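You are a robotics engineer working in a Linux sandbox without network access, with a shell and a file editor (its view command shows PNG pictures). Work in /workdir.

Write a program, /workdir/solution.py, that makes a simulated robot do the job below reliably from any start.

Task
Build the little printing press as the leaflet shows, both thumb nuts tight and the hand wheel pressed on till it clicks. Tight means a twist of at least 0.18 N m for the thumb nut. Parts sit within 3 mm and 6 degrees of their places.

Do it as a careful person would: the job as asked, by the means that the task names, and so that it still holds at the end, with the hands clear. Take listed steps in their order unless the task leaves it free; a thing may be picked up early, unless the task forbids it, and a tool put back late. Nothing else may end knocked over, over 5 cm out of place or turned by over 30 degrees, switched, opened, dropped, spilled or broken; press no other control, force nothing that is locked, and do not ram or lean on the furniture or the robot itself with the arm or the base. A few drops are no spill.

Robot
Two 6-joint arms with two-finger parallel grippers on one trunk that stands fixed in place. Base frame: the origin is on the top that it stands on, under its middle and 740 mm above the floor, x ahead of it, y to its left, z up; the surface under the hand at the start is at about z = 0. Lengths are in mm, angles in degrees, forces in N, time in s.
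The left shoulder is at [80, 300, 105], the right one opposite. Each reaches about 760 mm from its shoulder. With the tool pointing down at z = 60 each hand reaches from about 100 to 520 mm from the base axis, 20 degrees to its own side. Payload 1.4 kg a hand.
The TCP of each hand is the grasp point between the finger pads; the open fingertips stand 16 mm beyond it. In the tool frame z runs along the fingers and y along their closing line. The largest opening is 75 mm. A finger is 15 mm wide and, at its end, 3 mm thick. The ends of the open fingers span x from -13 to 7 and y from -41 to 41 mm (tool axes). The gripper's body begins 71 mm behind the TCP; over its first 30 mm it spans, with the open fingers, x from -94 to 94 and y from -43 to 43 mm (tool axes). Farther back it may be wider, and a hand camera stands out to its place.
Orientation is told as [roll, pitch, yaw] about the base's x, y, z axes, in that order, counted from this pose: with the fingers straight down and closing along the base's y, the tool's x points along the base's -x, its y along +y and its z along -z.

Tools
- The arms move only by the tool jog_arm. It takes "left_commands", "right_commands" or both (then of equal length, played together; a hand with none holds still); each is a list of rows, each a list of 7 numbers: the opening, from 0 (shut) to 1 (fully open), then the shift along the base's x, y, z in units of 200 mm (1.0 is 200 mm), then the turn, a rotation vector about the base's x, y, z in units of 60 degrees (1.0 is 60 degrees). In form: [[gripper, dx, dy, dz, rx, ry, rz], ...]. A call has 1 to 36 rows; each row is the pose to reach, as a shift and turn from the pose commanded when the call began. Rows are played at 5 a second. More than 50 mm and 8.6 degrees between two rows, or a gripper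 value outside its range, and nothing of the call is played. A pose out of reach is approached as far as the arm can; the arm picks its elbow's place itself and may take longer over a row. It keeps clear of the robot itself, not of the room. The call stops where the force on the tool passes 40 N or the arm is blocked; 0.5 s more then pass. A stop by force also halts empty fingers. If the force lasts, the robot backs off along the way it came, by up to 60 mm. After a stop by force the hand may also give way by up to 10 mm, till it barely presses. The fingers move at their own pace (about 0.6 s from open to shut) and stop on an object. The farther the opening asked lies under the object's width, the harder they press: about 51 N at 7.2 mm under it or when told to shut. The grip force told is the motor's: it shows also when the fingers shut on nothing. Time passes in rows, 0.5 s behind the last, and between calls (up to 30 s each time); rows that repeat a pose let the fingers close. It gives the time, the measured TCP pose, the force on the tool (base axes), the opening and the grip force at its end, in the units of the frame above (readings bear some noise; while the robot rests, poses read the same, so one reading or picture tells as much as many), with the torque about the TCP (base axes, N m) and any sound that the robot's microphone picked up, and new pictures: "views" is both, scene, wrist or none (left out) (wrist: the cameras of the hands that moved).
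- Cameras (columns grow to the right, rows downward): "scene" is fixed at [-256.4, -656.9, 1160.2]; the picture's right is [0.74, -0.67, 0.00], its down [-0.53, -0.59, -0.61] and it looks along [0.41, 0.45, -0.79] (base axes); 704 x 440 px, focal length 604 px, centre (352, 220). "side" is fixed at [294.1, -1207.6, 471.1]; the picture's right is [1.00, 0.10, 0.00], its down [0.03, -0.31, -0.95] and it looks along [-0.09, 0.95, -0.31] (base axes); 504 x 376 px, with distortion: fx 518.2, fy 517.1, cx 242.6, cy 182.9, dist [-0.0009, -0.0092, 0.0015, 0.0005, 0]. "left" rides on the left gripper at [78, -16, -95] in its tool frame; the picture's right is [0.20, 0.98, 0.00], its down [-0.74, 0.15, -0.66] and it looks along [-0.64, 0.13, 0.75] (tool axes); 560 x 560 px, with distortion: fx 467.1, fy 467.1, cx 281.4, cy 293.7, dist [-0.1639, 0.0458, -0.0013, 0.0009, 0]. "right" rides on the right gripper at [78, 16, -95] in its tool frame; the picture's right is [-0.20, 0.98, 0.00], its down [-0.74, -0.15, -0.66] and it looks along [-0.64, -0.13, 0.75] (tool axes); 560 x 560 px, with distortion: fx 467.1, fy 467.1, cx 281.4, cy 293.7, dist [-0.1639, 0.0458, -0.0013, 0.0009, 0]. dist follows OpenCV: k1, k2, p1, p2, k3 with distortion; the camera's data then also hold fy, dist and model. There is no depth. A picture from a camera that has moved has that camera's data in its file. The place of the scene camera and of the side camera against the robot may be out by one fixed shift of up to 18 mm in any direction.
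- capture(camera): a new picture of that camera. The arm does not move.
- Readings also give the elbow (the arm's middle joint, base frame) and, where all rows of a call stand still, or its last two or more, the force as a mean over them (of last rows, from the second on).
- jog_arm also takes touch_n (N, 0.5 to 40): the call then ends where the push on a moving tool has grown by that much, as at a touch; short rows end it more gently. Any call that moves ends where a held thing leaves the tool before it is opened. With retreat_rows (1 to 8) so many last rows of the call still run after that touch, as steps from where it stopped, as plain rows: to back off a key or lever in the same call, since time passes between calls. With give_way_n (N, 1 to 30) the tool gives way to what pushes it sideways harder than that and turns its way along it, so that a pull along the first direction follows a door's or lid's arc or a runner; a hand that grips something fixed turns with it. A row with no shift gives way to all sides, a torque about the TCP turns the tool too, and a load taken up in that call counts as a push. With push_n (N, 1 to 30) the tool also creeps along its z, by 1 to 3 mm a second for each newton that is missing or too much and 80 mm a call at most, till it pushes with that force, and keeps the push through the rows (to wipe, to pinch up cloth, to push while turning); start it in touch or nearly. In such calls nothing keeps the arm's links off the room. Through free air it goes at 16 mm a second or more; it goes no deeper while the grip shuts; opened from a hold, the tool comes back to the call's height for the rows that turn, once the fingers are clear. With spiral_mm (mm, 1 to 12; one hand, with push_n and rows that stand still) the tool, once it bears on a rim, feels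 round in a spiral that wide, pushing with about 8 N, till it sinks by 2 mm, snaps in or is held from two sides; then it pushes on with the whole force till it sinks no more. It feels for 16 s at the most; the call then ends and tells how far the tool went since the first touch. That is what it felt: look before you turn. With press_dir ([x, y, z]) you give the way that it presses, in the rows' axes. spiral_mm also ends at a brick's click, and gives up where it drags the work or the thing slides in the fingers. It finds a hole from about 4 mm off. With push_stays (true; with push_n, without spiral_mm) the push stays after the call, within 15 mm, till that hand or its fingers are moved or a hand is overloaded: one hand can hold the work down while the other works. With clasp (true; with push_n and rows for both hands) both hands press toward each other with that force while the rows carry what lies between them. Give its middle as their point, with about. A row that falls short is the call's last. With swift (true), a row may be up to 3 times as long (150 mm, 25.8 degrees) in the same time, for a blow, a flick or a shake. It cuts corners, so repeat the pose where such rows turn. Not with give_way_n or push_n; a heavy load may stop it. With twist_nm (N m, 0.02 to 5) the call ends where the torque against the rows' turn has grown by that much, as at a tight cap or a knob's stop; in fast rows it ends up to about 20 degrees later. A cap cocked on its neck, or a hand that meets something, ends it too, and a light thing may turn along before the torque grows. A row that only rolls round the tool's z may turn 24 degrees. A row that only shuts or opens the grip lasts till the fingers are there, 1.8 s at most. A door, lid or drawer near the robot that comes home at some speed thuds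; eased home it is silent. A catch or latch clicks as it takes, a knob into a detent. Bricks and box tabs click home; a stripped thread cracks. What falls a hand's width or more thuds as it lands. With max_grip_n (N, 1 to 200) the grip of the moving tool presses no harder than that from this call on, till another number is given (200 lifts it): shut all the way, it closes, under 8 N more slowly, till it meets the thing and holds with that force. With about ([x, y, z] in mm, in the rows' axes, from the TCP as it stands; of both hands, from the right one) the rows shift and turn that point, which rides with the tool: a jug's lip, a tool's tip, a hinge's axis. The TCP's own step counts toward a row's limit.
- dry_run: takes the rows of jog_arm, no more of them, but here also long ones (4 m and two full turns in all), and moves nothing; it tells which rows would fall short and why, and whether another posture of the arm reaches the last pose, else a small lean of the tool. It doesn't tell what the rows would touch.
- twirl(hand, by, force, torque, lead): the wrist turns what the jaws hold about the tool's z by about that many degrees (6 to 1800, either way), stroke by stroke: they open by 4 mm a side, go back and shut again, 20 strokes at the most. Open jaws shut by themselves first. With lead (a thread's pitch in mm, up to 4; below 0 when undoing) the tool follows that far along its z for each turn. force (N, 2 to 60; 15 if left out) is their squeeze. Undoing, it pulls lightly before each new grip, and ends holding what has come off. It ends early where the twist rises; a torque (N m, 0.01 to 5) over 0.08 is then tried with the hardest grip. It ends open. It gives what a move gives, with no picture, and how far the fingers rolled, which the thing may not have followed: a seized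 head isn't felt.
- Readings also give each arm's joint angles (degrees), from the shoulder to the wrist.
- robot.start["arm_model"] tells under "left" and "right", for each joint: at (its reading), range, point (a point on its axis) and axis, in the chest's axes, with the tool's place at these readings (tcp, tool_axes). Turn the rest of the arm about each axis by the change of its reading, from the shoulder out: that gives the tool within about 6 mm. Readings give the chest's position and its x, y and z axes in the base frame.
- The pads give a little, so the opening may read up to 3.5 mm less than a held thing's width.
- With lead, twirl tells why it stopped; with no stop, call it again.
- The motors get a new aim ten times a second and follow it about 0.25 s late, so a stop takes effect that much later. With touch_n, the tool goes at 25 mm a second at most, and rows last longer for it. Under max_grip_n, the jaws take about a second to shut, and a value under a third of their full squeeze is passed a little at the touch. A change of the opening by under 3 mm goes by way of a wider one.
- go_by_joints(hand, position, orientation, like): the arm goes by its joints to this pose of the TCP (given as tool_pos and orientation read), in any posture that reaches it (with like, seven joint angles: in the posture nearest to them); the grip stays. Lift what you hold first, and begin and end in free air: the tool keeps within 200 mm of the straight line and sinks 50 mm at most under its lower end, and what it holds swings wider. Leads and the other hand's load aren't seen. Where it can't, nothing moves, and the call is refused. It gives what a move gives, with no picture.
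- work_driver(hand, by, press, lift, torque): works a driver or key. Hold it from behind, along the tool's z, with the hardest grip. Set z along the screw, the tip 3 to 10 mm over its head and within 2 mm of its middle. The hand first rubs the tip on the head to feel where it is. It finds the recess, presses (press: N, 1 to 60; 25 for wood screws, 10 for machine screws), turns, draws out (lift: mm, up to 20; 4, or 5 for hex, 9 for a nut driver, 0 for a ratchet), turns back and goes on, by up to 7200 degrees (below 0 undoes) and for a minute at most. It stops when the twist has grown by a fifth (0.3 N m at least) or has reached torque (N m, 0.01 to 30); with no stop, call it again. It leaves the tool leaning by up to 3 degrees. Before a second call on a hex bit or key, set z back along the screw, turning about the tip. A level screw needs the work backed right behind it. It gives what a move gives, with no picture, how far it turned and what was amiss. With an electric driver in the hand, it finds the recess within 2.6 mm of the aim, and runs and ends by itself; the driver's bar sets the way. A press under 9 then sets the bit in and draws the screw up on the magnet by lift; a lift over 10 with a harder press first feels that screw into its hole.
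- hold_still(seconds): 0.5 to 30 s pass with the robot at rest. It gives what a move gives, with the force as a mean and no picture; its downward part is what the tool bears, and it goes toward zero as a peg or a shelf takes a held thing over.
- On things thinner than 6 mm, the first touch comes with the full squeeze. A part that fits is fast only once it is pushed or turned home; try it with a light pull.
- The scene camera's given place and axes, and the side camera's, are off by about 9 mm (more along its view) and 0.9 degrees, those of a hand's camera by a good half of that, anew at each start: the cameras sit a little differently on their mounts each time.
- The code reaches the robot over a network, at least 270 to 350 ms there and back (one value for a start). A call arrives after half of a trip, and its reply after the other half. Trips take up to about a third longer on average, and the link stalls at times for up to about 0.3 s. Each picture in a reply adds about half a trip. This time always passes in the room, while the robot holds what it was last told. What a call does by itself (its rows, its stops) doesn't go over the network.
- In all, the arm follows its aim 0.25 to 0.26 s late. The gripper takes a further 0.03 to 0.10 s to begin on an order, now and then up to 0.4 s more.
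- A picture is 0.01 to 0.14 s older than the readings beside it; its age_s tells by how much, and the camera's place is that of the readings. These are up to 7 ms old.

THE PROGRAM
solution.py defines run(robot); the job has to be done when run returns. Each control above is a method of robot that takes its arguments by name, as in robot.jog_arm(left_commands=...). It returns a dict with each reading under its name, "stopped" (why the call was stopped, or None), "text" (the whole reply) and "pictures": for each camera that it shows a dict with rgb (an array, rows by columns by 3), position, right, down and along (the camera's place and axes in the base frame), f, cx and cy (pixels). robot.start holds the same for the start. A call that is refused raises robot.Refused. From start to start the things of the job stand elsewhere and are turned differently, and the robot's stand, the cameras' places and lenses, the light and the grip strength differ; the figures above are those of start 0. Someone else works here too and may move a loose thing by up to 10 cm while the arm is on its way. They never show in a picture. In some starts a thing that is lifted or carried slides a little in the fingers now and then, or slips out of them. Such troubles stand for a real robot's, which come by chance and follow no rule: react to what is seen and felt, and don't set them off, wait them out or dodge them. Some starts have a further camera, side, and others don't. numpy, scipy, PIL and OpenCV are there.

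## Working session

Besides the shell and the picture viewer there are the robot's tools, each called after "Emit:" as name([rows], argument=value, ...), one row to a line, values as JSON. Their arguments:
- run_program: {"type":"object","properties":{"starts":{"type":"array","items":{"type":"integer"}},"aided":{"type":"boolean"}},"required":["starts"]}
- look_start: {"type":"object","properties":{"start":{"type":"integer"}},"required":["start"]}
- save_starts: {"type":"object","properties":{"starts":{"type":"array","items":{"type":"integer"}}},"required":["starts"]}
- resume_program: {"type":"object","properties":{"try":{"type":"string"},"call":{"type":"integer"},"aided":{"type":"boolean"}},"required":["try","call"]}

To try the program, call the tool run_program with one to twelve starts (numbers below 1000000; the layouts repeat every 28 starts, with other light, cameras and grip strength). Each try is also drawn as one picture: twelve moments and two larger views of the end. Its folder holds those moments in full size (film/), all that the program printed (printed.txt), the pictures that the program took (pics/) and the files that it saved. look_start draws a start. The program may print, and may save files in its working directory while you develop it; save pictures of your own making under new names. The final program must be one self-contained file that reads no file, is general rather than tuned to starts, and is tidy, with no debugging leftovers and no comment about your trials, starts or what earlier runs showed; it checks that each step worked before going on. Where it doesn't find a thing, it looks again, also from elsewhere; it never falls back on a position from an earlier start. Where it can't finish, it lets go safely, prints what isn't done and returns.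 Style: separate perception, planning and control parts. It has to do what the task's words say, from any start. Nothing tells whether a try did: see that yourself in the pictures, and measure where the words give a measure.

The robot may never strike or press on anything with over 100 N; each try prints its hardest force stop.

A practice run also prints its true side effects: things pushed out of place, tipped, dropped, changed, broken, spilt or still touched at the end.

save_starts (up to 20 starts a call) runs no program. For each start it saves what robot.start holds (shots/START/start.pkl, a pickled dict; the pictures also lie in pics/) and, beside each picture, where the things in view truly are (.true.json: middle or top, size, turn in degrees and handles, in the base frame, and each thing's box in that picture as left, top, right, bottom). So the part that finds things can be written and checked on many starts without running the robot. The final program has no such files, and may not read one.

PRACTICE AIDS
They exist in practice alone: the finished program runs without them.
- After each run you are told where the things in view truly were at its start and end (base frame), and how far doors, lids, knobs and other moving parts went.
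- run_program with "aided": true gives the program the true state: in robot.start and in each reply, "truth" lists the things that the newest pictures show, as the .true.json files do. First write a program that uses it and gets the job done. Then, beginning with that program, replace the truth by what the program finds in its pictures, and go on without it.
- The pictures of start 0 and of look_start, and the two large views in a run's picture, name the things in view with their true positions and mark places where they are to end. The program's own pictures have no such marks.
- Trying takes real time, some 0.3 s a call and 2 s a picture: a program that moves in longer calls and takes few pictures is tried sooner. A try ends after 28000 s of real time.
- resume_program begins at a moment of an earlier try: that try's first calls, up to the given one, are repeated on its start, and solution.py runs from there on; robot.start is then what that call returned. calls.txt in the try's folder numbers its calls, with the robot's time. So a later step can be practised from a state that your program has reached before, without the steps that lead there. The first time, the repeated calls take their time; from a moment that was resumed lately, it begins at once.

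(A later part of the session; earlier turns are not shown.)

Emit:
run_program(starts=[114,115,128,112,113,116,117,118,120,121,122,123], aided=true)

```text
start 114: the program ran to its end; ended at 2298 s after 830 calls; force stops 0; side effects: none; picture: runs/030_start114/film.png
truly, at the start (base frame, mm): press frame middle [366.0, 300.0, 73.0], turned -172.0 degrees; brass lower bearing middle [257.0, 440.0, 18.0], turned 21.0 degrees; white upper bearing middle [142.0, 105.0, 26.0], turned -12.0 degrees; brass lower bearing middle [162.0, 237.0, 18.0], turned -170.0 degrees; white upper bearing middle [383.0, 105.0, 26.0], turned -141.0 degrees; steel roller middle [209.0, 459.0, 22.0], turned 180.0 degrees; black rubber roller middle [207.0, 49.0, 22.0], turned 180.0 degrees; press bed middle [430.0, 610.0, 22.0], turned -128.0 degrees; red felt pad middle [358.0, 513.0, 16.0], turned -90.0 degrees; teal top bridge middle [384.0, -77.0, 18.0], turned -90.0 degrees; thumb nut middle [182.0, 191.0, 14.0], turned -138.0 degrees; thumb nut middle [208.0, -165.0, 14.0], turned -155.0 degrees; red hand wheel middle [260.0, -123.0, 33.0], turned 0.0 degrees; yellow t-shirt middle [301.0, -489.0, 33.0]; grey work board middle [396.0, 258.0, 7.0], turned -90.0 degrees
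truly, at the end (base frame, mm): press frame middle [365.0, 300.0, 73.0], turned -172.0 degrees; brass lower bearing middle [320.0, 294.0, 42.0], turned -172.0 degrees; white upper bearing middle [410.0, 306.0, 103.0], turned -172.0 degrees; brass lower bearing middle [410.0, 306.0, 42.0], turned -172.0 degrees; white upper bearing middle [319.0, 293.0, 103.0], turned -172.0 degrees; steel roller middle [365.0, 300.0, 47.0], turned 98.0 degrees; black rubber roller middle [356.0, 298.0, 89.0], turned 98.0 degrees; press bed middle [365.0, 300.0, 74.0], turned -172.0 degrees; red felt pad middle [365.0, 300.0, 71.0], turned -172.0 degrees; teal top bridge middle [366.0, 301.0, 128.0], turned 8.0 degrees; thumb nut middle [413.0, 286.0, 140.0], turned -174.0 degrees; thumb nut middle [316.0, 314.0, 140.0], turned -88.0 degrees; red hand wheel middle [292.0, 289.0, 89.0], turned 98.0 degrees; yellow t-shirt middle [301.0, -489.0, 33.0]; grey work board middle [396.0, 258.0, 7.0], turned -90.0 degrees; leaflet middle [555.0, 257.0, 139.0], turned -90.0 degrees

start 115: the program ran to its end; ended at 2770 s after 1111 calls; force stops 0; side effects: rp nut0 is still touched; picture: runs/030_start115/film.png
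truly, at the start (base frame, mm): press frame middle [300.0, 125.0, 73.0], turned 142.0 degrees; brass lower bearing middle [145.0, 283.0, 16.0], turned 102.0 degrees; white upper bearing middle [174.0, 71.0, 26.0], turned 89.0 degrees; brass lower bearing middle [448.0, 120.0, 18.0], turned 101.0 degrees; white upper bearing middle [322.0, -244.0, 26.0], turned -102.0 degrees; steel roller middle [231.0, 293.0, 22.0], turned -177.0 degrees; black rubber roller middle [253.0, -116.0, 22.0], turned -177.0 degrees; press bed middle [370.0, 495.0, 24.0], turned 140.0 degrees; red felt pad middle [377.0, 356.0, 16.0], turned -87.0 degrees; teal top bridge middle [437.0, -232.0, 18.0], turned -87.0 degrees; thumb nut middle [397.0, -105.0, 14.0], turned -10.0 degrees; thumb nut middle [218.0, -225.0, 14.0], turned -134.0 degrees; red hand wheel middle [316.0, -284.0, 33.0], turned 3.0 degrees; grey work board middle [430.0, 104.0, 7.0], turned -87.0 degrees; leaflet middle [588.0, 112.0, 139.0], turned -87.0 degrees
truly, at the end (base frame, mm): press frame middle [299.0, 125.0, 73.0], turned 142.0 degrees; brass lower bearing middle [263.0, 153.0, 42.0], turned -38.0 degrees; white upper bearing middle [262.0, 153.0, 103.0], turned 142.0 degrees; brass lower bearing middle [335.0, 96.0, 42.0], turned 143.0 degrees; white upper bearing middle [335.0, 97.0, 103.0], turned -38.0 degrees; steel roller middle [299.0, 125.0, 47.0], turned 52.0 degrees; black rubber roller middle [291.0, 130.0, 89.0], turned 52.0 degrees; press bed middle [299.0, 125.0, 74.0], turned 142.0 degrees; red felt pad middle [299.0, 125.0, 71.0], turned -38.0 degrees; teal top bridge middle [299.0, 124.0, 128.0], turned -37.0 degrees; thumb nut middle [272.0, 172.0, 152.0], turned 13.0 degrees;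 thumb nut middle [323.0, 80.0, 140.0], turned -52.0 degrees; red hand wheel middle [316.0, -285.0, 33.0], turned 3.0 degrees; grey work board middle [430.0, 103.0, 7.0], turned -87.0 degrees; leaflet middle [588.0, 112.0, 139.0], turned -87.0 degrees; yellow t-shirt middle [351.0, -689.0, 33.0]

start 128: the program ran to its end; ended at 2826 s after 1035 calls; force stops 0; side effects: none; picture: runs/030_start128/film.png
truly, at the start (base frame, mm): press frame middle [174.0, 188.0, 73.0], turned 177.0 degrees; brass lower bearing middle [196.0, 368.0, 18.0], turned 161.0 degrees; white upper bearing middle [414.0, 251.0, 26.0], turned -170.0 degrees; brass lower bearing middle [200.0, 460.0, 18.0], turned 48.0 degrees; white upper bearing middle [195.0, 26.0, 26.0], turned -25.0 degrees; steel roller middle [256.0, 392.0, 22.0], turned 178.0 degrees; black rubber roller middle [238.0, -18.0, 22.0], turned 178.0 degrees; press bed middle [404.0, 614.0, 22.0], turned 30.0 degrees; red felt pad middle [406.0, 441.0, 16.0], turned -92.0 degrees; teal top bridge middle [411.0, -150.0, 18.0], turned -92.0 degrees; thumb nut middle [363.0, 178.0, 14.0], turned 75.0 degrees; thumb nut middle [276.0, 236.0, 14.0], turned -40.0 degrees; red hand wheel middle [285.0, -191.0, 33.0], turned -2.0 degrees; grey work board middle [435.0, 184.0, 7.0], turned -92.0 degrees; leaflet middle [594.0, 177.0, 139.0], turned -92.0 degrees; yellow t-shirt middle [351.0, -589.0, 33.0]
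truly, at the end (base frame, mm): press frame middle [173.0, 190.0, 73.0], turned 176.0 degrees; white upper bearing middle [219.0, 186.0, 103.0], turned 176.0 degrees; brass lower bearing middle [219.0, 186.0, 42.0], turned -4.0 degrees; white upper bearing middle [128.0, 193.0, 103.0], turned -4.0 degrees; steel roller middle [174.0, 190.0, 47.0], turned 86.0 degrees; black rubber roller middle [165.0, 191.0, 89.0], turned 86.0 degrees; press bed middle [174.0, 189.0, 74.0], turned -4.0 degrees; red felt pad middle [174.0, 188.0, 71.0], turned 176.0 degrees; teal top bridge middle [173.0, 190.0, 128.0], turned -4.0 degrees; thumb nut middle [217.0, 165.0, 140.0], turned 72.0 degrees; thumb nut middle [129.0, 214.0, 140.0], turned -21.0 degrees; red hand wheel middle [285.0, -191.0, 32.0], turned -2.0 degrees; yellow t-shirt middle [351.0, -589.0, 33.0]; grey work board middle [435.0, 184.0, 7.0], turned -92.0 degrees; leaflet middle [594.0, 178.0, 139.0], turned -92.0 degrees

start 112: the program ran to its end; ended at 2788 s after 1142 calls; force stops 1, the hardest at 40 N; side effects: rp nut1 is still touched; picture: runs/030_start112/film.png
truly, at the start (base frame, mm): press frame middle [300.0, 75.0, 73.0], turned -180.0 degrees; brass lower bearing middle [114.0, -2.0, 15.0], turned -21.0 degrees; white upper bearing middle [359.0, -168.0, 26.0], turned 154.0 degrees; brass lower bearing middle [302.0, 461.0, 18.0], turned 3.0 degrees; white upper bearing middle [234.0, -293.0, 26.0], turned -142.0 degrees; steel roller middle [210.0, 219.0, 22.0], turned 179.0 degrees; black rubber roller middle [205.0, -191.0, 22.0], turned 179.0 degrees; press bed middle [346.0, 365.0, 25.0], turned 92.0 degrees; red felt pad middle [359.0, 272.0, 16.0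], turned -91.0 degrees; teal top bridge middle [381.0, -318.0, 18.0], turned -91.0 degrees; thumb nut middle [115.0, -92.0, 10.0], turned 51.0 degrees; thumb nut middle [322.0, -405.0, 14.0], turned 103.0 degrees; red hand wheel middle [256.0, -363.0, 33.0], turned -1.0 degrees; grey work board middle [396.0, 17.0, 7.0], turned -91.0 degrees; leaflet middle [554.0, 14.0, 139.0], turned -91.0 degrees; yellow t-shirt middle [351.0, -689.0, 33.0]
truly, at the end (base frame, mm): press frame middle [299.0, 75.0, 73.0], turned -180.0 degrees; brass lower bearing middle [253.0, 75.0, 42.0], turned 0.0 degrees; white upper bearing middle [253.0, 75.0, 103.0], turned -180.0 degrees; brass lower bearing middle [345.0, 75.0, 42.0], turned -180.0 degrees; white upper bearing middle [345.0, 75.0, 103.0], turned 0.0 degrees; steel roller middle [300.0, 75.0, 47.0], turned 90.0 degrees; black rubber roller middle [290.0, 75.0, 89.0], turned 90.0 degrees; press bed middle [298.0, 75.0, 74.0], turned 0.0 degrees; red felt pad middle [299.0, 75.0, 71.0], turned 180.0 degrees; teal top bridge middle [299.0, 74.0, 128.0], turned 0.0 degrees; thumb nut middle [253.0, 96.0, 140.0], turned -104.0 degrees; thumb nut middle [345.0, 54.0, 140.0], turned -24.0 degrees; red hand wheel middle [256.0, -363.0, 32.0], turned -1.0 degrees; grey work board middle [395.0, 17.0, 7.0], turned -91.0 degrees; leaflet middle [554.0, 14.0, 139.0], turned -91.0 degrees; yellow t-shirt middle [351.0, -689.0, 33.0]

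start 113: the program ran to its end; ended at 2339 s after 867 calls; force stops 0; side effects: none; picture: runs/030_start113/film.png
truly, at the start (base frame, mm): press frame middle [211.0, 137.0, 73.0], turned 179.0 degrees; brass lower bearing middle [334.0, 54.0, 18.0], turned 138.0 degrees; white upper bearing middle [224.0, -132.0, 26.0], turned -158.0 degrees; brass lower bearing middle [483.0, 34.0, 18.0], turned -68.0 degrees; white upper bearing middle [550.0, -228.0, 26.0], turned 146.0 degrees; steel roller middle [266.0, 316.0, 22.0], turned -179.0 degrees; black rubber roller middle [277.0, -94.0, 22.0], turned -179.0 degrees; press bed middle [355.0, 529.0, 23.0], turned -143.0 degrees; red felt pad middle [413.0, 374.0, 16.0], turned -89.0 degrees; teal top bridge middle [458.0, -215.0, 18.0], turned -89.0 degrees; thumb nut middle [401.0, 157.0, 14.0], turned -176.0 degrees; thumb nut middle [500.0, -13.0, 14.0], turned 94.0 degrees; red hand wheel middle [335.0, -264.0, 33.0], turned 1.0 degrees; grey work board middle [459.0, 121.0, 7.0], turned -89.0 degrees; yellow t-shirt middle [351.0, -539.0, 33.0]; leaflet middle [618.0, 125.0, 139.0], turned -89.0 degrees
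truly, at the end (base frame, mm): press frame middle [211.0, 138.0, 73.0], turned 179.0 degrees; brass lower bearing middle [164.0, 139.0, 41.0], turned 179.0 degrees; white upper bearing middle [165.0, 139.0, 103.0], turned 179.0 degrees; brass lower bearing middle [256.0, 137.0, 42.0], turned 179.0 degrees; white upper bearing middle [257.0, 137.0, 103.0], turned 179.0 degrees; steel roller middle [210.0, 139.0, 47.0], turned 89.0 degrees; black rubber roller middle [202.0, 138.0, 89.0], turned 88.0 degrees; press bed middle [210.0, 138.0, 74.0], turned 179.0 degrees; red felt pad middle [211.0, 138.0, 71.0], turned 180.0 degrees; teal top bridge middle [210.0, 138.0, 128.0], turned 179.0 degrees; thumb nut middle [165.0, 160.0, 140.0], turned 151.0 degrees; thumb nut middle [256.0, 116.0, 140.0], turned 130.0 degrees; red hand wheel middle [137.0, 140.0, 89.0], turned -91.0 degrees; yellow t-shirt middle [351.0, -539.0, 33.0]; grey work board middle [459.0, 121.0, 7.0], turned -89.0 degrees

start 116: the program ran to its end; ended at 2148 s after 801 calls; force stops 0; side effects: none; picture: runs/030_start116/film.png
truly, at the start (base frame, mm): press frame middle [414.0, 222.0, 73.0], turned 64.0 degrees; brass lower bearing middle [391.0, 29.0, 18.0], turned -103.0 degrees; white upper bearing middle [465.0, 38.0, 26.0], turned -109.0 degrees; brass lower bearing middle [156.0, 134.0, 12.0], turned 18.0 degrees; white upper bearing middle [310.0, 67.0, 26.0], turned -117.0 degrees; steel roller middle [288.0, 331.0, 22.0], turned 180.0 degrees; black rubber roller middle [286.0, -79.0, 22.0], turned 180.0 degrees; press bed middle [377.0, 519.0, 25.0], turned -79.0 degrees; red felt pad middle [437.0, 386.0, 16.0], turned -90.0 degrees; teal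 top bridge middle [464.0, -204.0, 18.0], turned -90.0 degrees; thumb nut middle [413.0, -298.0, 14.0], turned 115.0 degrees; thumb nut middle [249.0, 110.0, 14.0], turned -161.0 degrees; red hand wheel middle [340.0, -250.0, 33.0], turned 0.0 degrees; grey work board middle [476.0, 131.0, 7.0], turned -90.0 degrees; leaflet middle [634.0, 130.0, 139.0], turned -90.0 degrees; yellow t-shirt middle [351.0, -589.0, 33.0]
truly, at the end (base frame, mm): press frame middle [414.0, 222.0, 73.0], turned 63.0 degrees; brass lower bearing middle [434.0, 263.0, 42.0], turned -116.0 degrees; white upper bearing middle [434.0, 263.0, 103.0], turned -117.0 degrees; brass lower bearing middle [393.0, 181.0, 42.0], turned 63.0 degrees; white upper bearing middle [393.0, 181.0, 103.0], turned -117.0 degrees; steel roller middle [414.0, 222.0, 47.0], turned -27.0 degrees; black rubber roller middle [418.0, 230.0, 89.0], turned -28.0 degrees; press bed middle [414.0, 221.0, 74.0], turned -116.0 degrees; red felt pad middle [414.0, 221.0, 71.0], turned -117.0 degrees; teal top bridge middle [414.0, 221.0, 128.0], turned 63.0 degrees; thumb nut middle [374.0, 190.0, 140.0], turned -113.0 degrees; thumb nut middle [453.0, 254.0, 140.0], turned 171.0 degrees; red hand wheel middle [447.0, 287.0, 89.0], turned 153.0 degrees; yellow t-shirt middle [351.0, -589.0, 33.0]; grey work board middle [475.0, 131.0, 7.0], turned -90.0 degrees

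start 117: the program ran to its end; ended at 1542 s after 711 calls; force stops 0; side effects: none; picture: runs/030_start117/film.png
truly, at the start (base frame, mm): press frame middle [404.0, 198.0, 73.0], turned 97.0 degrees; brass lower bearing middle [271.0, 86.0, 18.0], turned -30.0 degrees; white upper bearing middle [128.0, -7.0, 14.0], turned 100.0 degrees; brass lower bearing middle [144.0, 217.0, 14.0], turned 111.0 degrees; white upper bearing middle [192.0, 140.0, 26.0], turned 6.0 degrees; steel roller middle [240.0, 387.0, 22.0], turned -179.0 degrees; black rubber roller middle [245.0, -23.0, 22.0], turned -179.0 degrees; press bed middle [377.0, 572.0, 23.0], turned -130.0 degrees; red felt pad middle [388.0, 443.0, 16.0], turned -89.0 degrees; teal top bridge middle [424.0, -146.0, 18.0], turned -89.0 degrees; thumb nut middle [200.0, 211.0, 14.0], turned -31.0 degrees; thumb nut middle [394.0, 301.0, 14.0], turned -12.0 degrees; red hand wheel middle [301.0, -194.0, 33.0], turned 1.0 degrees; grey work board middle [431.0, 189.0, 7.0], turned -89.0 degrees; leaflet middle [589.0, 191.0, 139.0], turned -89.0 degrees; yellow t-shirt middle [351.0, -589.0, 33.0]
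truly, at the end (base frame, mm): press frame middle [404.0, 199.0, 73.0], turned 97.0 degrees; brass lower bearing middle [409.0, 154.0, 42.0], turned 96.0 degrees; white upper bearing middle [409.0, 154.0, 114.0], turned 97.0 degrees; brass lower bearing middle [399.0, 245.0, 42.0], turned -84.0 degrees; white upper bearing middle [398.0, 245.0, 103.0], turned 97.0 degrees; steel roller middle [404.0, 200.0, 47.0], turned 7.0 degrees; black rubber roller middle [402.0, 210.0, 89.0], turned 7.0 degrees; press bed middle [402.0, 200.0, 74.0], turned 97.0 degrees; red felt pad middle [405.0, 201.0, 71.0], turned -83.0 degrees; teal top bridge middle [425.0, -146.0, 18.0], turned -89.0 degrees; thumb nut middle [201.0, 211.0, 14.0], turned -31.0 degrees; thumb nut middle [254.0, 276.0, 14.0], turned 62.0 degrees; red hand wheel middle [301.0, -194.0, 33.0], turned 1.0 degrees; yellow t-shirt middle [351.0, -589.0, 33.0]; grey work board middle [431.0, 189.0, 7.0], turned -89.0 degrees; leaflet middle [589.0, 191.0, 139.0], turned -89.0 degrees

start 118: the program ran to its end; ended at 2529 s after 903 calls; force stops 0; side effects: none; picture: runs/030_start118/film.png
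truly, at the start (base frame, mm): press frame middle [165.0, 122.0, 73.0], turned 110.0 degrees; brass lower bearing middle [192.0, 466.0, 18.0], turned 1.0 degrees; white upper bearing middle [276.0, -311.0, 26.0], turned 94.0 degrees; brass lower bearing middle [225.0, 242.0, 18.0], turned 109.0 degrees; steel roller middle [203.0, 332.0, 22.0], turned -180.0 degrees; black rubber roller middle [205.0, -78.0, 22.0], turned -180.0 degrees; press bed middle [368.0, 565.0, 22.0], turned 155.0 degrees; red felt pad middle [351.0, 388.0, 16.0], turned -90.0 degrees; teal top bridge middle [384.0, -202.0, 18.0], turned -90.0 degrees; thumb nut middle [263.0, -73.0, 14.0], turned -9.0 degrees; thumb nut middle [396.0, 237.0, 14.0], turned -87.0 degrees; red hand wheel middle [260.0, -249.0, 33.0], turned 0.0 degrees; grey work board middle [392.0, 133.0, 7.0], turned -90.0 degrees; leaflet middle [551.0, 134.0, 139.0], turned -90.0 degrees; yellow t-shirt middle [301.0, -639.0, 33.0]
truly, at the end (base frame, mm): press frame middle [165.0, 121.0, 73.0], turned 110.0 degrees; brass lower bearing middle [150.0, 165.0, 42.0], turned -70.0 degrees; white upper bearing middle [149.0, 165.0, 103.0], turned -71.0 degrees; brass lower bearing middle [180.0, 78.0, 42.0], turned -71.0 degrees; white upper bearing middle [180.0, 78.0, 103.0], turned 110.0 degrees; steel roller middle [166.0, 121.0, 47.0], turned -161.0 degrees; black rubber roller middle [161.0, 132.0, 89.0], turned 19.0 degrees; press bed middle [165.0, 122.0, 74.0], turned 110.0 degrees; red felt pad middle [164.0, 122.0, 71.0], turned -71.0 degrees; teal top bridge middle [164.0, 121.0, 128.0], turned -70.0 degrees; thumb nut middle [170.0, 172.0, 140.0], turned 27.0 degrees; thumb nut middle [161.0, 71.0,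 140.0], turned -146.0 degrees; red hand wheel middle [140.0, 193.0, 89.0], turned -160.0 degrees; yellow t-shirt middle [301.0, -639.0, 33.0]; grey work board middle [392.0, 133.0, 7.0], turned -90.0 degrees; leaflet middle [551.0, 134.0, 139.0], turned -90.0 degrees

start 120: the program ran to its end; ended at 2071 s after 802 calls; force stops 0; side effects: none; picture: runs/030_start120/film.png
truly, at the start (base frame, mm): press frame middle [386.0, 177.0, 73.0], turned -56.0 degrees; brass lower bearing middle [245.0, 217.0, 18.0], turned -42.0 degrees; white upper bearing middle [217.0, -37.0, 26.0], turned 21.0 degrees; brass lower bearing middle [444.0, 0.0, 18.0], turned -51.0 degrees; white upper bearing middle [165.0, 228.0, 20.0], turned -81.0 degrees; steel roller middle [285.0, 348.0, 22.0], turned -180.0 degrees; black rubber roller middle [285.0, -62.0, 22.0], turned 180.0 degrees; press bed middle [319.0, 541.0, 24.0], turned 62.0 degrees; red felt pad middle [433.0, 403.0, 16.0], turned -90.0 degrees; teal top bridge middle [463.0, -187.0, 18.0], turned -90.0 degrees; thumb nut middle [205.0, 53.0, 14.0], turned -128.0 degrees; thumb nut middle [386.0, 23.0, 14.0], turned 142.0 degrees; red hand wheel middle [339.0, -233.0, 33.0], turned 0.0 degrees; grey work board middle [473.0, 148.0, 7.0], turned -90.0 degrees; leaflet middle [632.0, 148.0, 139.0], turned -90.0 degrees; yellow t-shirt middle [351.0, -589.0, 33.0]
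truly, at the end (base frame, mm): press frame middle [386.0, 178.0, 73.0], turned -56.0 degrees; brass lower bearing middle [360.0, 217.0, 42.0], turned -56.0 degrees; white upper bearing middle [360.0, 216.0, 103.0], turned 124.0 degrees; brass lower bearing middle [412.0, 140.0, 42.0], turned -56.0 degrees; white upper bearing middle [411.0, 140.0, 103.0], turned 124.0 degrees; steel roller middle [386.0, 178.0, 47.0], turned 34.0 degrees; black rubber roller middle [390.0, 170.0, 89.0], turned -147.0 degrees; press bed middle [385.0, 179.0, 74.0], turned -56.0 degrees; red felt pad middle [384.0, 179.0, 71.0], turned -56.0 degrees; teal top bridge middle [386.0, 178.0, 128.0], turned -56.0 degrees; thumb nut middle [377.0, 228.0, 140.0], turned -116.0 degrees; thumb nut middle [394.0, 128.0, 140.0], turned 110.0 degrees; red hand wheel middle [426.0, 117.0, 89.0], turned 34.0 degrees; yellow t-shirt middle [351.0, -589.0, 33.0]; grey work board middle [473.0, 148.0, 7.0], turned -90.0 degrees

start 121: the program ran to its end; ended at 1866 s after 695 calls; force stops 0; side effects: none; picture: runs/030_start121/film.png
truly, at the start (base frame, mm): press frame middle [321.0, 254.0, 73.0], turned 19.0 degrees; brass lower bearing middle [233.0, 329.0, 18.0], turned 101.0 degrees; white upper bearing middle [163.0, 5.0, 26.0], turned -96.0 degrees; brass lower bearing middle [304.0, 372.0, 18.0], turned -35.0 degrees; white upper bearing middle [176.0, -260.0, 20.0], turned -99.0 degrees; steel roller middle [206.0, 488.0, 22.0], turned 2.0 degrees; black rubber roller middle [218.0, 78.0, 22.0], turned 2.0 degrees; press bed middle [190.0, 636.0, 21.0], turned 120.0 degrees; red felt pad middle [357.0, 547.0, 16.0], turned -88.0 degrees; teal top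 bridge middle [404.0, -42.0, 18.0], turned -88.0 degrees; thumb nut middle [488.0, -60.0, 14.0], turned -106.0 degrees; thumb nut middle [341.0, 6.0, 14.0], turned 121.0 degrees; red hand wheel middle [280.0, -92.0, 33.0], turned 2.0 degrees; grey work board middle [404.0, 293.0, 7.0], turned -88.0 degrees; leaflet middle [563.0, 297.0, 139.0], turned -88.0 degrees; yellow t-shirt middle [301.0, -489.0, 33.0]
truly, at the end (base frame, mm): press frame middle [321.0, 254.0, 73.0], turned 19.0 degrees; brass lower bearing middle [277.0, 239.0, 42.0], turned 19.0 degrees; white upper bearing middle [364.0, 269.0, 103.0], turned 19.0 degrees; brass lower bearing middle [364.0, 269.0, 42.0], turned 19.0 degrees; white upper bearing middle [277.0, 239.0, 103.0], turned 19.0 degrees; steel roller middle [321.0, 254.0, 47.0], turned 109.0 degrees; black rubber roller middle [329.0, 257.0, 89.0], turned 110.0 degrees; press bed middle [321.0, 253.0, 74.0], turned 19.0 degrees; red felt pad middle [320.0, 253.0, 71.0], turned -161.0 degrees; teal top bridge middle [320.0, 254.0, 128.0], turned 19.0 degrees; thumb nut middle [271.0, 259.0, 140.0], turned -133.0 degrees; thumb nut middle [371.0, 249.0, 140.0], turned 140.0 degrees; red hand wheel middle [390.0, 278.0, 89.0], turned 110.0 degrees; yellow t-shirt middle [301.0, -489.0, 33.0]; grey work board middle [403.0, 293.0, 7.0], turned -88.0 degrees; leaflet middle [563.0, 297.0, 139.0], turned -88.0 degrees

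start 122: the program ran to its end; ended at 433 s after 163 calls; force stops 0; side effects: rp low0 is still touched; picture: runs/030_start122/film.png
truly, at the start (base frame, mm): press frame middle [307.0, 89.0, 73.0], turned 153.0 degrees; brass lower bearing middle [459.0, 9.0, 18.0], turned 56.0 degrees; white upper bearing middle [422.0, -131.0, 26.0], turned 6.0 degrees; brass lower bearing middle [446.0, 214.0, 18.0], turned 40.0 degrees; white upper bearing middle [223.0, -334.0, 26.0], turned -5.0 degrees; steel roller middle [237.0, 258.0, 22.0], turned -177.0 degrees; black rubber roller middle [256.0, -151.0, 22.0], turned -177.0 degrees; press bed middle [328.0, 495.0, 21.0], turned 43.0 degrees; red felt pad middle [382.0, 320.0, 16.0], turned -87.0 degrees; teal top bridge middle [440.0, -268.0, 18.0], turned -87.0 degrees; thumb nut middle [361.0, -54.0, 14.0], turned -117.0 degrees; thumb nut middle [537.0, -246.0, 14.0], turned 175.0 degrees; red hand wheel middle [318.0, -320.0, 33.0], turned 3.0 degrees; grey work board middle [434.0, 67.0, 7.0], turned -87.0 degrees; leaflet middle [593.0, 75.0, 139.0], turned -87.0 degrees; yellow t-shirt middle [351.0, -639.0, 33.0]
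truly, at the end (base frame, mm): press frame middle [307.0, 89.0, 73.0], turned 153.0 degrees; brass lower bearing middle [250.0, -369.0, 249.0], turned -21.0 degrees; white upper bearing middle [422.0, -131.0, 26.0], turned 6.0 degrees; brass lower bearing middle [348.0, 68.0, 42.0], turned -27.0 degrees; white upper bearing middle [223.0, -334.0, 26.0], turned -5.0 degrees; steel roller middle [237.0, 258.0, 22.0], turned -177.0 degrees; black rubber roller middle [256.0, -151.0, 22.0], turned -177.0 degrees; press bed middle [328.0, 495.0, 21.0], turned 43.0 degrees; red felt pad middle [382.0, 320.0, 16.0], turned -87.0 degrees; teal top bridge middle [440.0, -268.0, 18.0], turned -87.0 degrees; thumb nut middle [361.0, -54.0, 14.0], turned -117.0 degrees; thumb nut middle [537.0, -246.0, 14.0], turned 175.0 degrees; red hand wheel middle [318.0, -320.0, 33.0], turned 3.0 degrees; yellow t-shirt middle [351.0, -639.0, 33.0]; grey work board middle [434.0, 67.0, 7.0], turned -87.0 degrees

start 123: the program ran to its end; ended at 2339 s after 881 calls; force stops 0; side effects: none; picture: runs/030_start123/film.png
truly, at the start (base frame, mm): press frame middle [294.0, 201.0, 73.0], turned 58.0 degrees; brass lower bearing middle [503.0, 350.0, 18.0], turned -113.0 degrees; white upper bearing middle [525.0, -75.0, 26.0], turned -112.0 degrees; brass lower bearing middle [368.0, 369.0, 18.0], turned -99.0 degrees; white upper bearing middle [318.0, -303.0, 23.0], turned 169.0 degrees; steel roller middle [291.0, 373.0, 22.0], turned 180.0 degrees; black rubber roller middle [291.0, -37.0, 22.0], turned 180.0 degrees; press bed middle [479.0, 498.0, 24.0], turned 88.0 degrees; red felt pad middle [439.0, 428.0, 16.0], turned -90.0 degrees; teal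 top bridge middle [469.0, -162.0, 18.0], turned -90.0 degrees; thumb nut middle [137.0, -59.0, 8.0], turned 155.0 degrees; thumb nut middle [274.0, -193.0, 14.0], turned 77.0 degrees; red hand wheel middle [345.0, -208.0, 33.0], turned 0.0 degrees; grey work board middle [479.0, 173.0, 7.0], turned -90.0 degrees; leaflet middle [638.0, 173.0, 139.0], turned -90.0 degrees; yellow t-shirt middle [351.0, -589.0, 33.0]
truly, at the end (base frame, mm): press frame middle [295.0, 203.0, 73.0], turned 58.0 degrees; brass lower bearing middle [319.0, 241.0, 42.0], turned -122.0 degrees; white upper bearing middle [270.0, 164.0, 103.0], turned -122.0 degrees; brass lower bearing middle [270.0, 163.0, 42.0], turned -122.0 degrees; white upper bearing middle [319.0, 242.0, 103.0], turned 58.0 degrees; steel roller middle [296.0, 203.0, 47.0], turned 148.0 degrees; black rubber roller middle [300.0, 212.0, 89.0], turned -32.0 degrees; press bed middle [295.0, 203.0, 74.0], turned -121.0 degrees; red felt pad middle [295.0, 203.0, 71.0], turned -122.0 degrees; teal top bridge middle [294.0, 202.0, 128.0], turned -122.0 degrees; thumb nut middle [252.0, 175.0, 140.0], turned 167.0 degrees; thumb nut middle [337.0, 231.0, 140.0], turned 103.0 degrees; red hand wheel middle [335.0, 267.0, 89.0], turned 148.0 degrees; yellow t-shirt middle [351.0, -589.0, 33.0]; grey work board middle [479.0, 174.0, 7.0], turned -90.0 degrees
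```

```bash
cd /workdir; for s in 114 113 116 118 120 121 123; do echo == $s; grep -h "!!\|CRASH\|NOWAY" runs/030_start$s/dev.txt | cut -c1-140; grep -h END runs/030_start$s/dev.txt | grep -o "bed.*felt [^ ]*"; done; for s in 115 128 112 117 122; do echo == $s; grep -h "!!\|CRASH\|NOWAY\|Error" runs/030_start$s/dev.txt | cut -c1-160 | head -14; done
```

```text
== 114
[148 119/997s] NOWAY left [  6.  11.  89.  73.   5. -10.] [368. 309. 137.] -> [ 21.  27.  87.  79.  21. -82.] [408. 325.  92.]
[148 119/997s]   !! the left arm has no clear way
bed[0.0,0.0,0.2]/0/0 felt [0.0,0.0,0.2]/0/0
== 113
bed[1.0,0.0,0.2]/0/0 felt [0.0,0.0,0.2]/1/0
== 116
bed[-0.9,-0.5,0.2]/1/0 felt [-0.9,-0.5,0.2]/0/0
== 118
[110 157/915s] NOWAY left [-75.  -7. 105.  81. -12.  48.] [178. 111. 161.] -> [-49.  11. 104.  80.  -2. -77.] [193.  89.  83.]
[110 157/915s]   !! the left arm has no clear way
[786 336/4019s] NOWAY left [-53.  33.  67.  75.  -3. -21.] [291. -21.  98.] -> [-116.  -15.  137.   87.  -25.   41.] [120. 204. 112.]
[786 336/4019s]   !! the left arm has no clear way
[794 352/4103s] NOWAY left [ 20. -35. 105.  70.  -0.  -0.] [247. 368. 249.] -> [-122.   -1.  139.   87.  -30.   30.] [121. 205. 107.]
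[794 352/4103s]   !! the left arm has no clear way
[800 371/4171s] NOWAY left [ 20. -35. 105.  70.  -0.  -0.] [247. 368. 249.] -> [-106.  -27.  134.   87.  -18.   55.] [121. 205. 117.]
[800 371/4171s]   !! the left arm has no clear way
bed[0.9,-0.3,0.2]/0/0 felt [1.3,0.6,0.2]/-1/0
== 120
bed[-1.4,-0.3,0.2]/0/0 felt [-1.9,-1.1,0.2]/0/0
== 121
bed[-0.3,-0.9,0.2]/0/0 felt [-1.3,-0.6,0.2]/0/0
== 123
bed[0.0,0.0,0.2]/1/0 felt [0.0,0.0,0.2]/0/0
== 115
[171 117/1042s] NOWAY left [-39.   8.  93.  71.  -3.   5.] [301. 121. 134.] -> [-56.  25.  89.  82. -22. 105.] [327.  81.  92.]
[171 117/1042s]   !! the left arm has no clear way
[171 125/1050s] NOWAY left [-39.   8.  93.  71.  -3.   5.] [301. 121. 134.] -> [-57.  27.  86.  82. -22.  90.] [328.  80.  92.]
[171 125/1050s]   !! the left arm has no clear way
[568 247/2504s]   !! the bridge does not go in
[681 259/2947s]   !! the bridge does not go in
[1014 306/4618s]   !! the thumb nut does not go in
[1111 318/5001s] CRASH Traceback (most recent call last):
    if time.time()-T0>LIMIT[0] and not (name=='capture' and k.get('camera')=='scene'): raise TimeoutError('dev limit')
TimeoutError: dev limit
== 128
[106 78/738s]   !! the left arm stopped: left hand out of reach, approached as far as the arm can
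[638 202/2861s]   !! the fingers have met something on their way
[724 280/3318s]   !! the left arm stopped: left hand out of reach, approached as far as the arm can
[1033 358/4997s]   !! the thumb nut is not to be found
[1035 359/5007s] CRASH Traceback (most recent call last):
    if time.time()-T0>LIMIT[0] and not (name=='capture' and k.get('camera')=='scene'): raise TimeoutError('dev limit')
TimeoutError: dev limit
== 112
[405 233/1957s]   !! the fingers have met something on their way
[425 239/2009s]   !! the fingers have met something on their way
[445 244/2061s]   !! the fingers have met something on their way
[513 254/2219s]   !! the left arm stopped: left hand out of reach, approached as far as the arm can
[608 269/2469s]   !! the black roller is not in its place
[1143 366/5001s] CRASH Traceback (most recent call last):
    if time.time()-T0>LIMIT[0] and not (name=='capture' and k.get('camera')=='scene'): raise TimeoutError('dev limit')
TimeoutError: dev limit
    if time.time()-T0>LIMIT[0] and not (name=='capture' and k.get('camera')=='scene'): raise TimeoutError('dev limit')
TimeoutError: dev limit
== 117
[528 243/2354s]   !! the white bearing is not in its place
[586 254/2547s]   !! the white bearing is not in its place
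[649 263/2753s]   !! the white bearing is not in its place
[709 277/2930s]   !! the white bearing is not in its place
[709 277/2930s]   !! the white bearing could not be built in
== 122
[144 100/897s]   !! the hands find no way to move the brass bearing
[150 101/925s]   !! the hands find no way to move the brass bearing
[155 102/943s]   !! the hands find no way to move the brass bearing
[160 103/957s]   !! the hands find no way to move the brass bearing
[160 103/957s]   !! the brass bearing could not be built in
[161 104/961s]   !! the hands find no way to move the brass bearing
```

```bash
cd /workdir; grep -n "BEGIN brass1" -A45 runs/030_start122/dev.txt | cut -c1-250
```

```text
42:[122 94/827s] BEGIN brass1
43-[127 97/849s]  p46 examine brass bearing 2 0.77 703 [ 0.  -0.1 -0.3 -0.2  0.5 -0.1]
44-[127 99/852s]  p46 plan ['r tcp[405. -13.  26.] lean23 w28 q[ 37.  45.  65.  50.  -7. -20.] g[-5.  0. 20.]', 'r tcp[ 268. -254.   26.] lean23 w28 q[  9.   1. 127.  41. -17. -54.] g[-5.  0. 20.]', 'r tcp[ 266. -248.   27.] lean23 w19 q[ 17.  -1. 12
45-[131 100/871s]  p47 pregrasp 0.84 301 [ 0.   0.1  0.   0.1 -0.3 -0.2]
46-[141 100/886s]  p47 closed 27.1 28 [-0.9 -0.6 -2.1 -0.3  0.3 -0. ]
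47-[144 100/896s]  p48 in hand 0.79 234 [-1.4 -0.2 -2.   0.   0.2  0.2] 27.1
48-[144 100/897s]  p48 plan None
49-[144 100/897s]   !! the hands find no way to move the brass bearing
50-[144 100/897s] PRINT Setback with the brass bearing: the hands find no way to move the brass bearing.
51-[150 101/925s]  p50 examine frame 2 0.67 1604 [ 0.  -0.2 -0.3 -0.1 -0.1 -0. ]
52-[150 101/925s]  p50 plan None
53-[150 101/925s]   !! the hands find no way to move the brass bearing
54-[150 101/925s] PRINT Setback with the brass bearing: the hands find no way to move the brass bearing.
55-[155 102/943s]  p52 examine frame 2 0.75 1747 [-0.3 -0.1  0.1  0.   0.1  0.1]
56-[155 102/943s]  p52 plan None
57-[155 102/943s]   !! the hands find no way to move the brass bearing
58-[155 102/943s] PRINT Setback with the brass bearing: the hands find no way to move the brass bearing.
59-[160 103/957s]  p54 examine frame 2 0.68 1596 [ 0.3  0.1 -0.1 -0.  -0.1 -0.1]
60-[160 103/957s]  p54 plan None
61-[160 103/957s]   !! the hands find no way to move the brass bearing
62-[160 103/957s] PRINT Setback with the brass bearing: the hands find no way to move the brass bearing.
63-[160 103/957s]   !! the brass bearing could not be built in
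64-[160 103/957s] PRINT Stopped, as the brass bearing could not be built in. Not done: brass bearing, steel roller, bed, felt pad, black roller, white bearing, white bearing, bridge, thumb nut, thumb nut, hand wheel.
65-[161 104/961s]  p54 plan None
66-[161 104/961s]   !! the hands find no way to move the brass bearing
67-[163 104/969s] END brass:loose white:loose brass[-0.1,0.1,0.5]/0/0 white:loose steel:loose black:loose bed:loose felt :loose bridg:loose thumb:loose thumb:loose hand :loose
```

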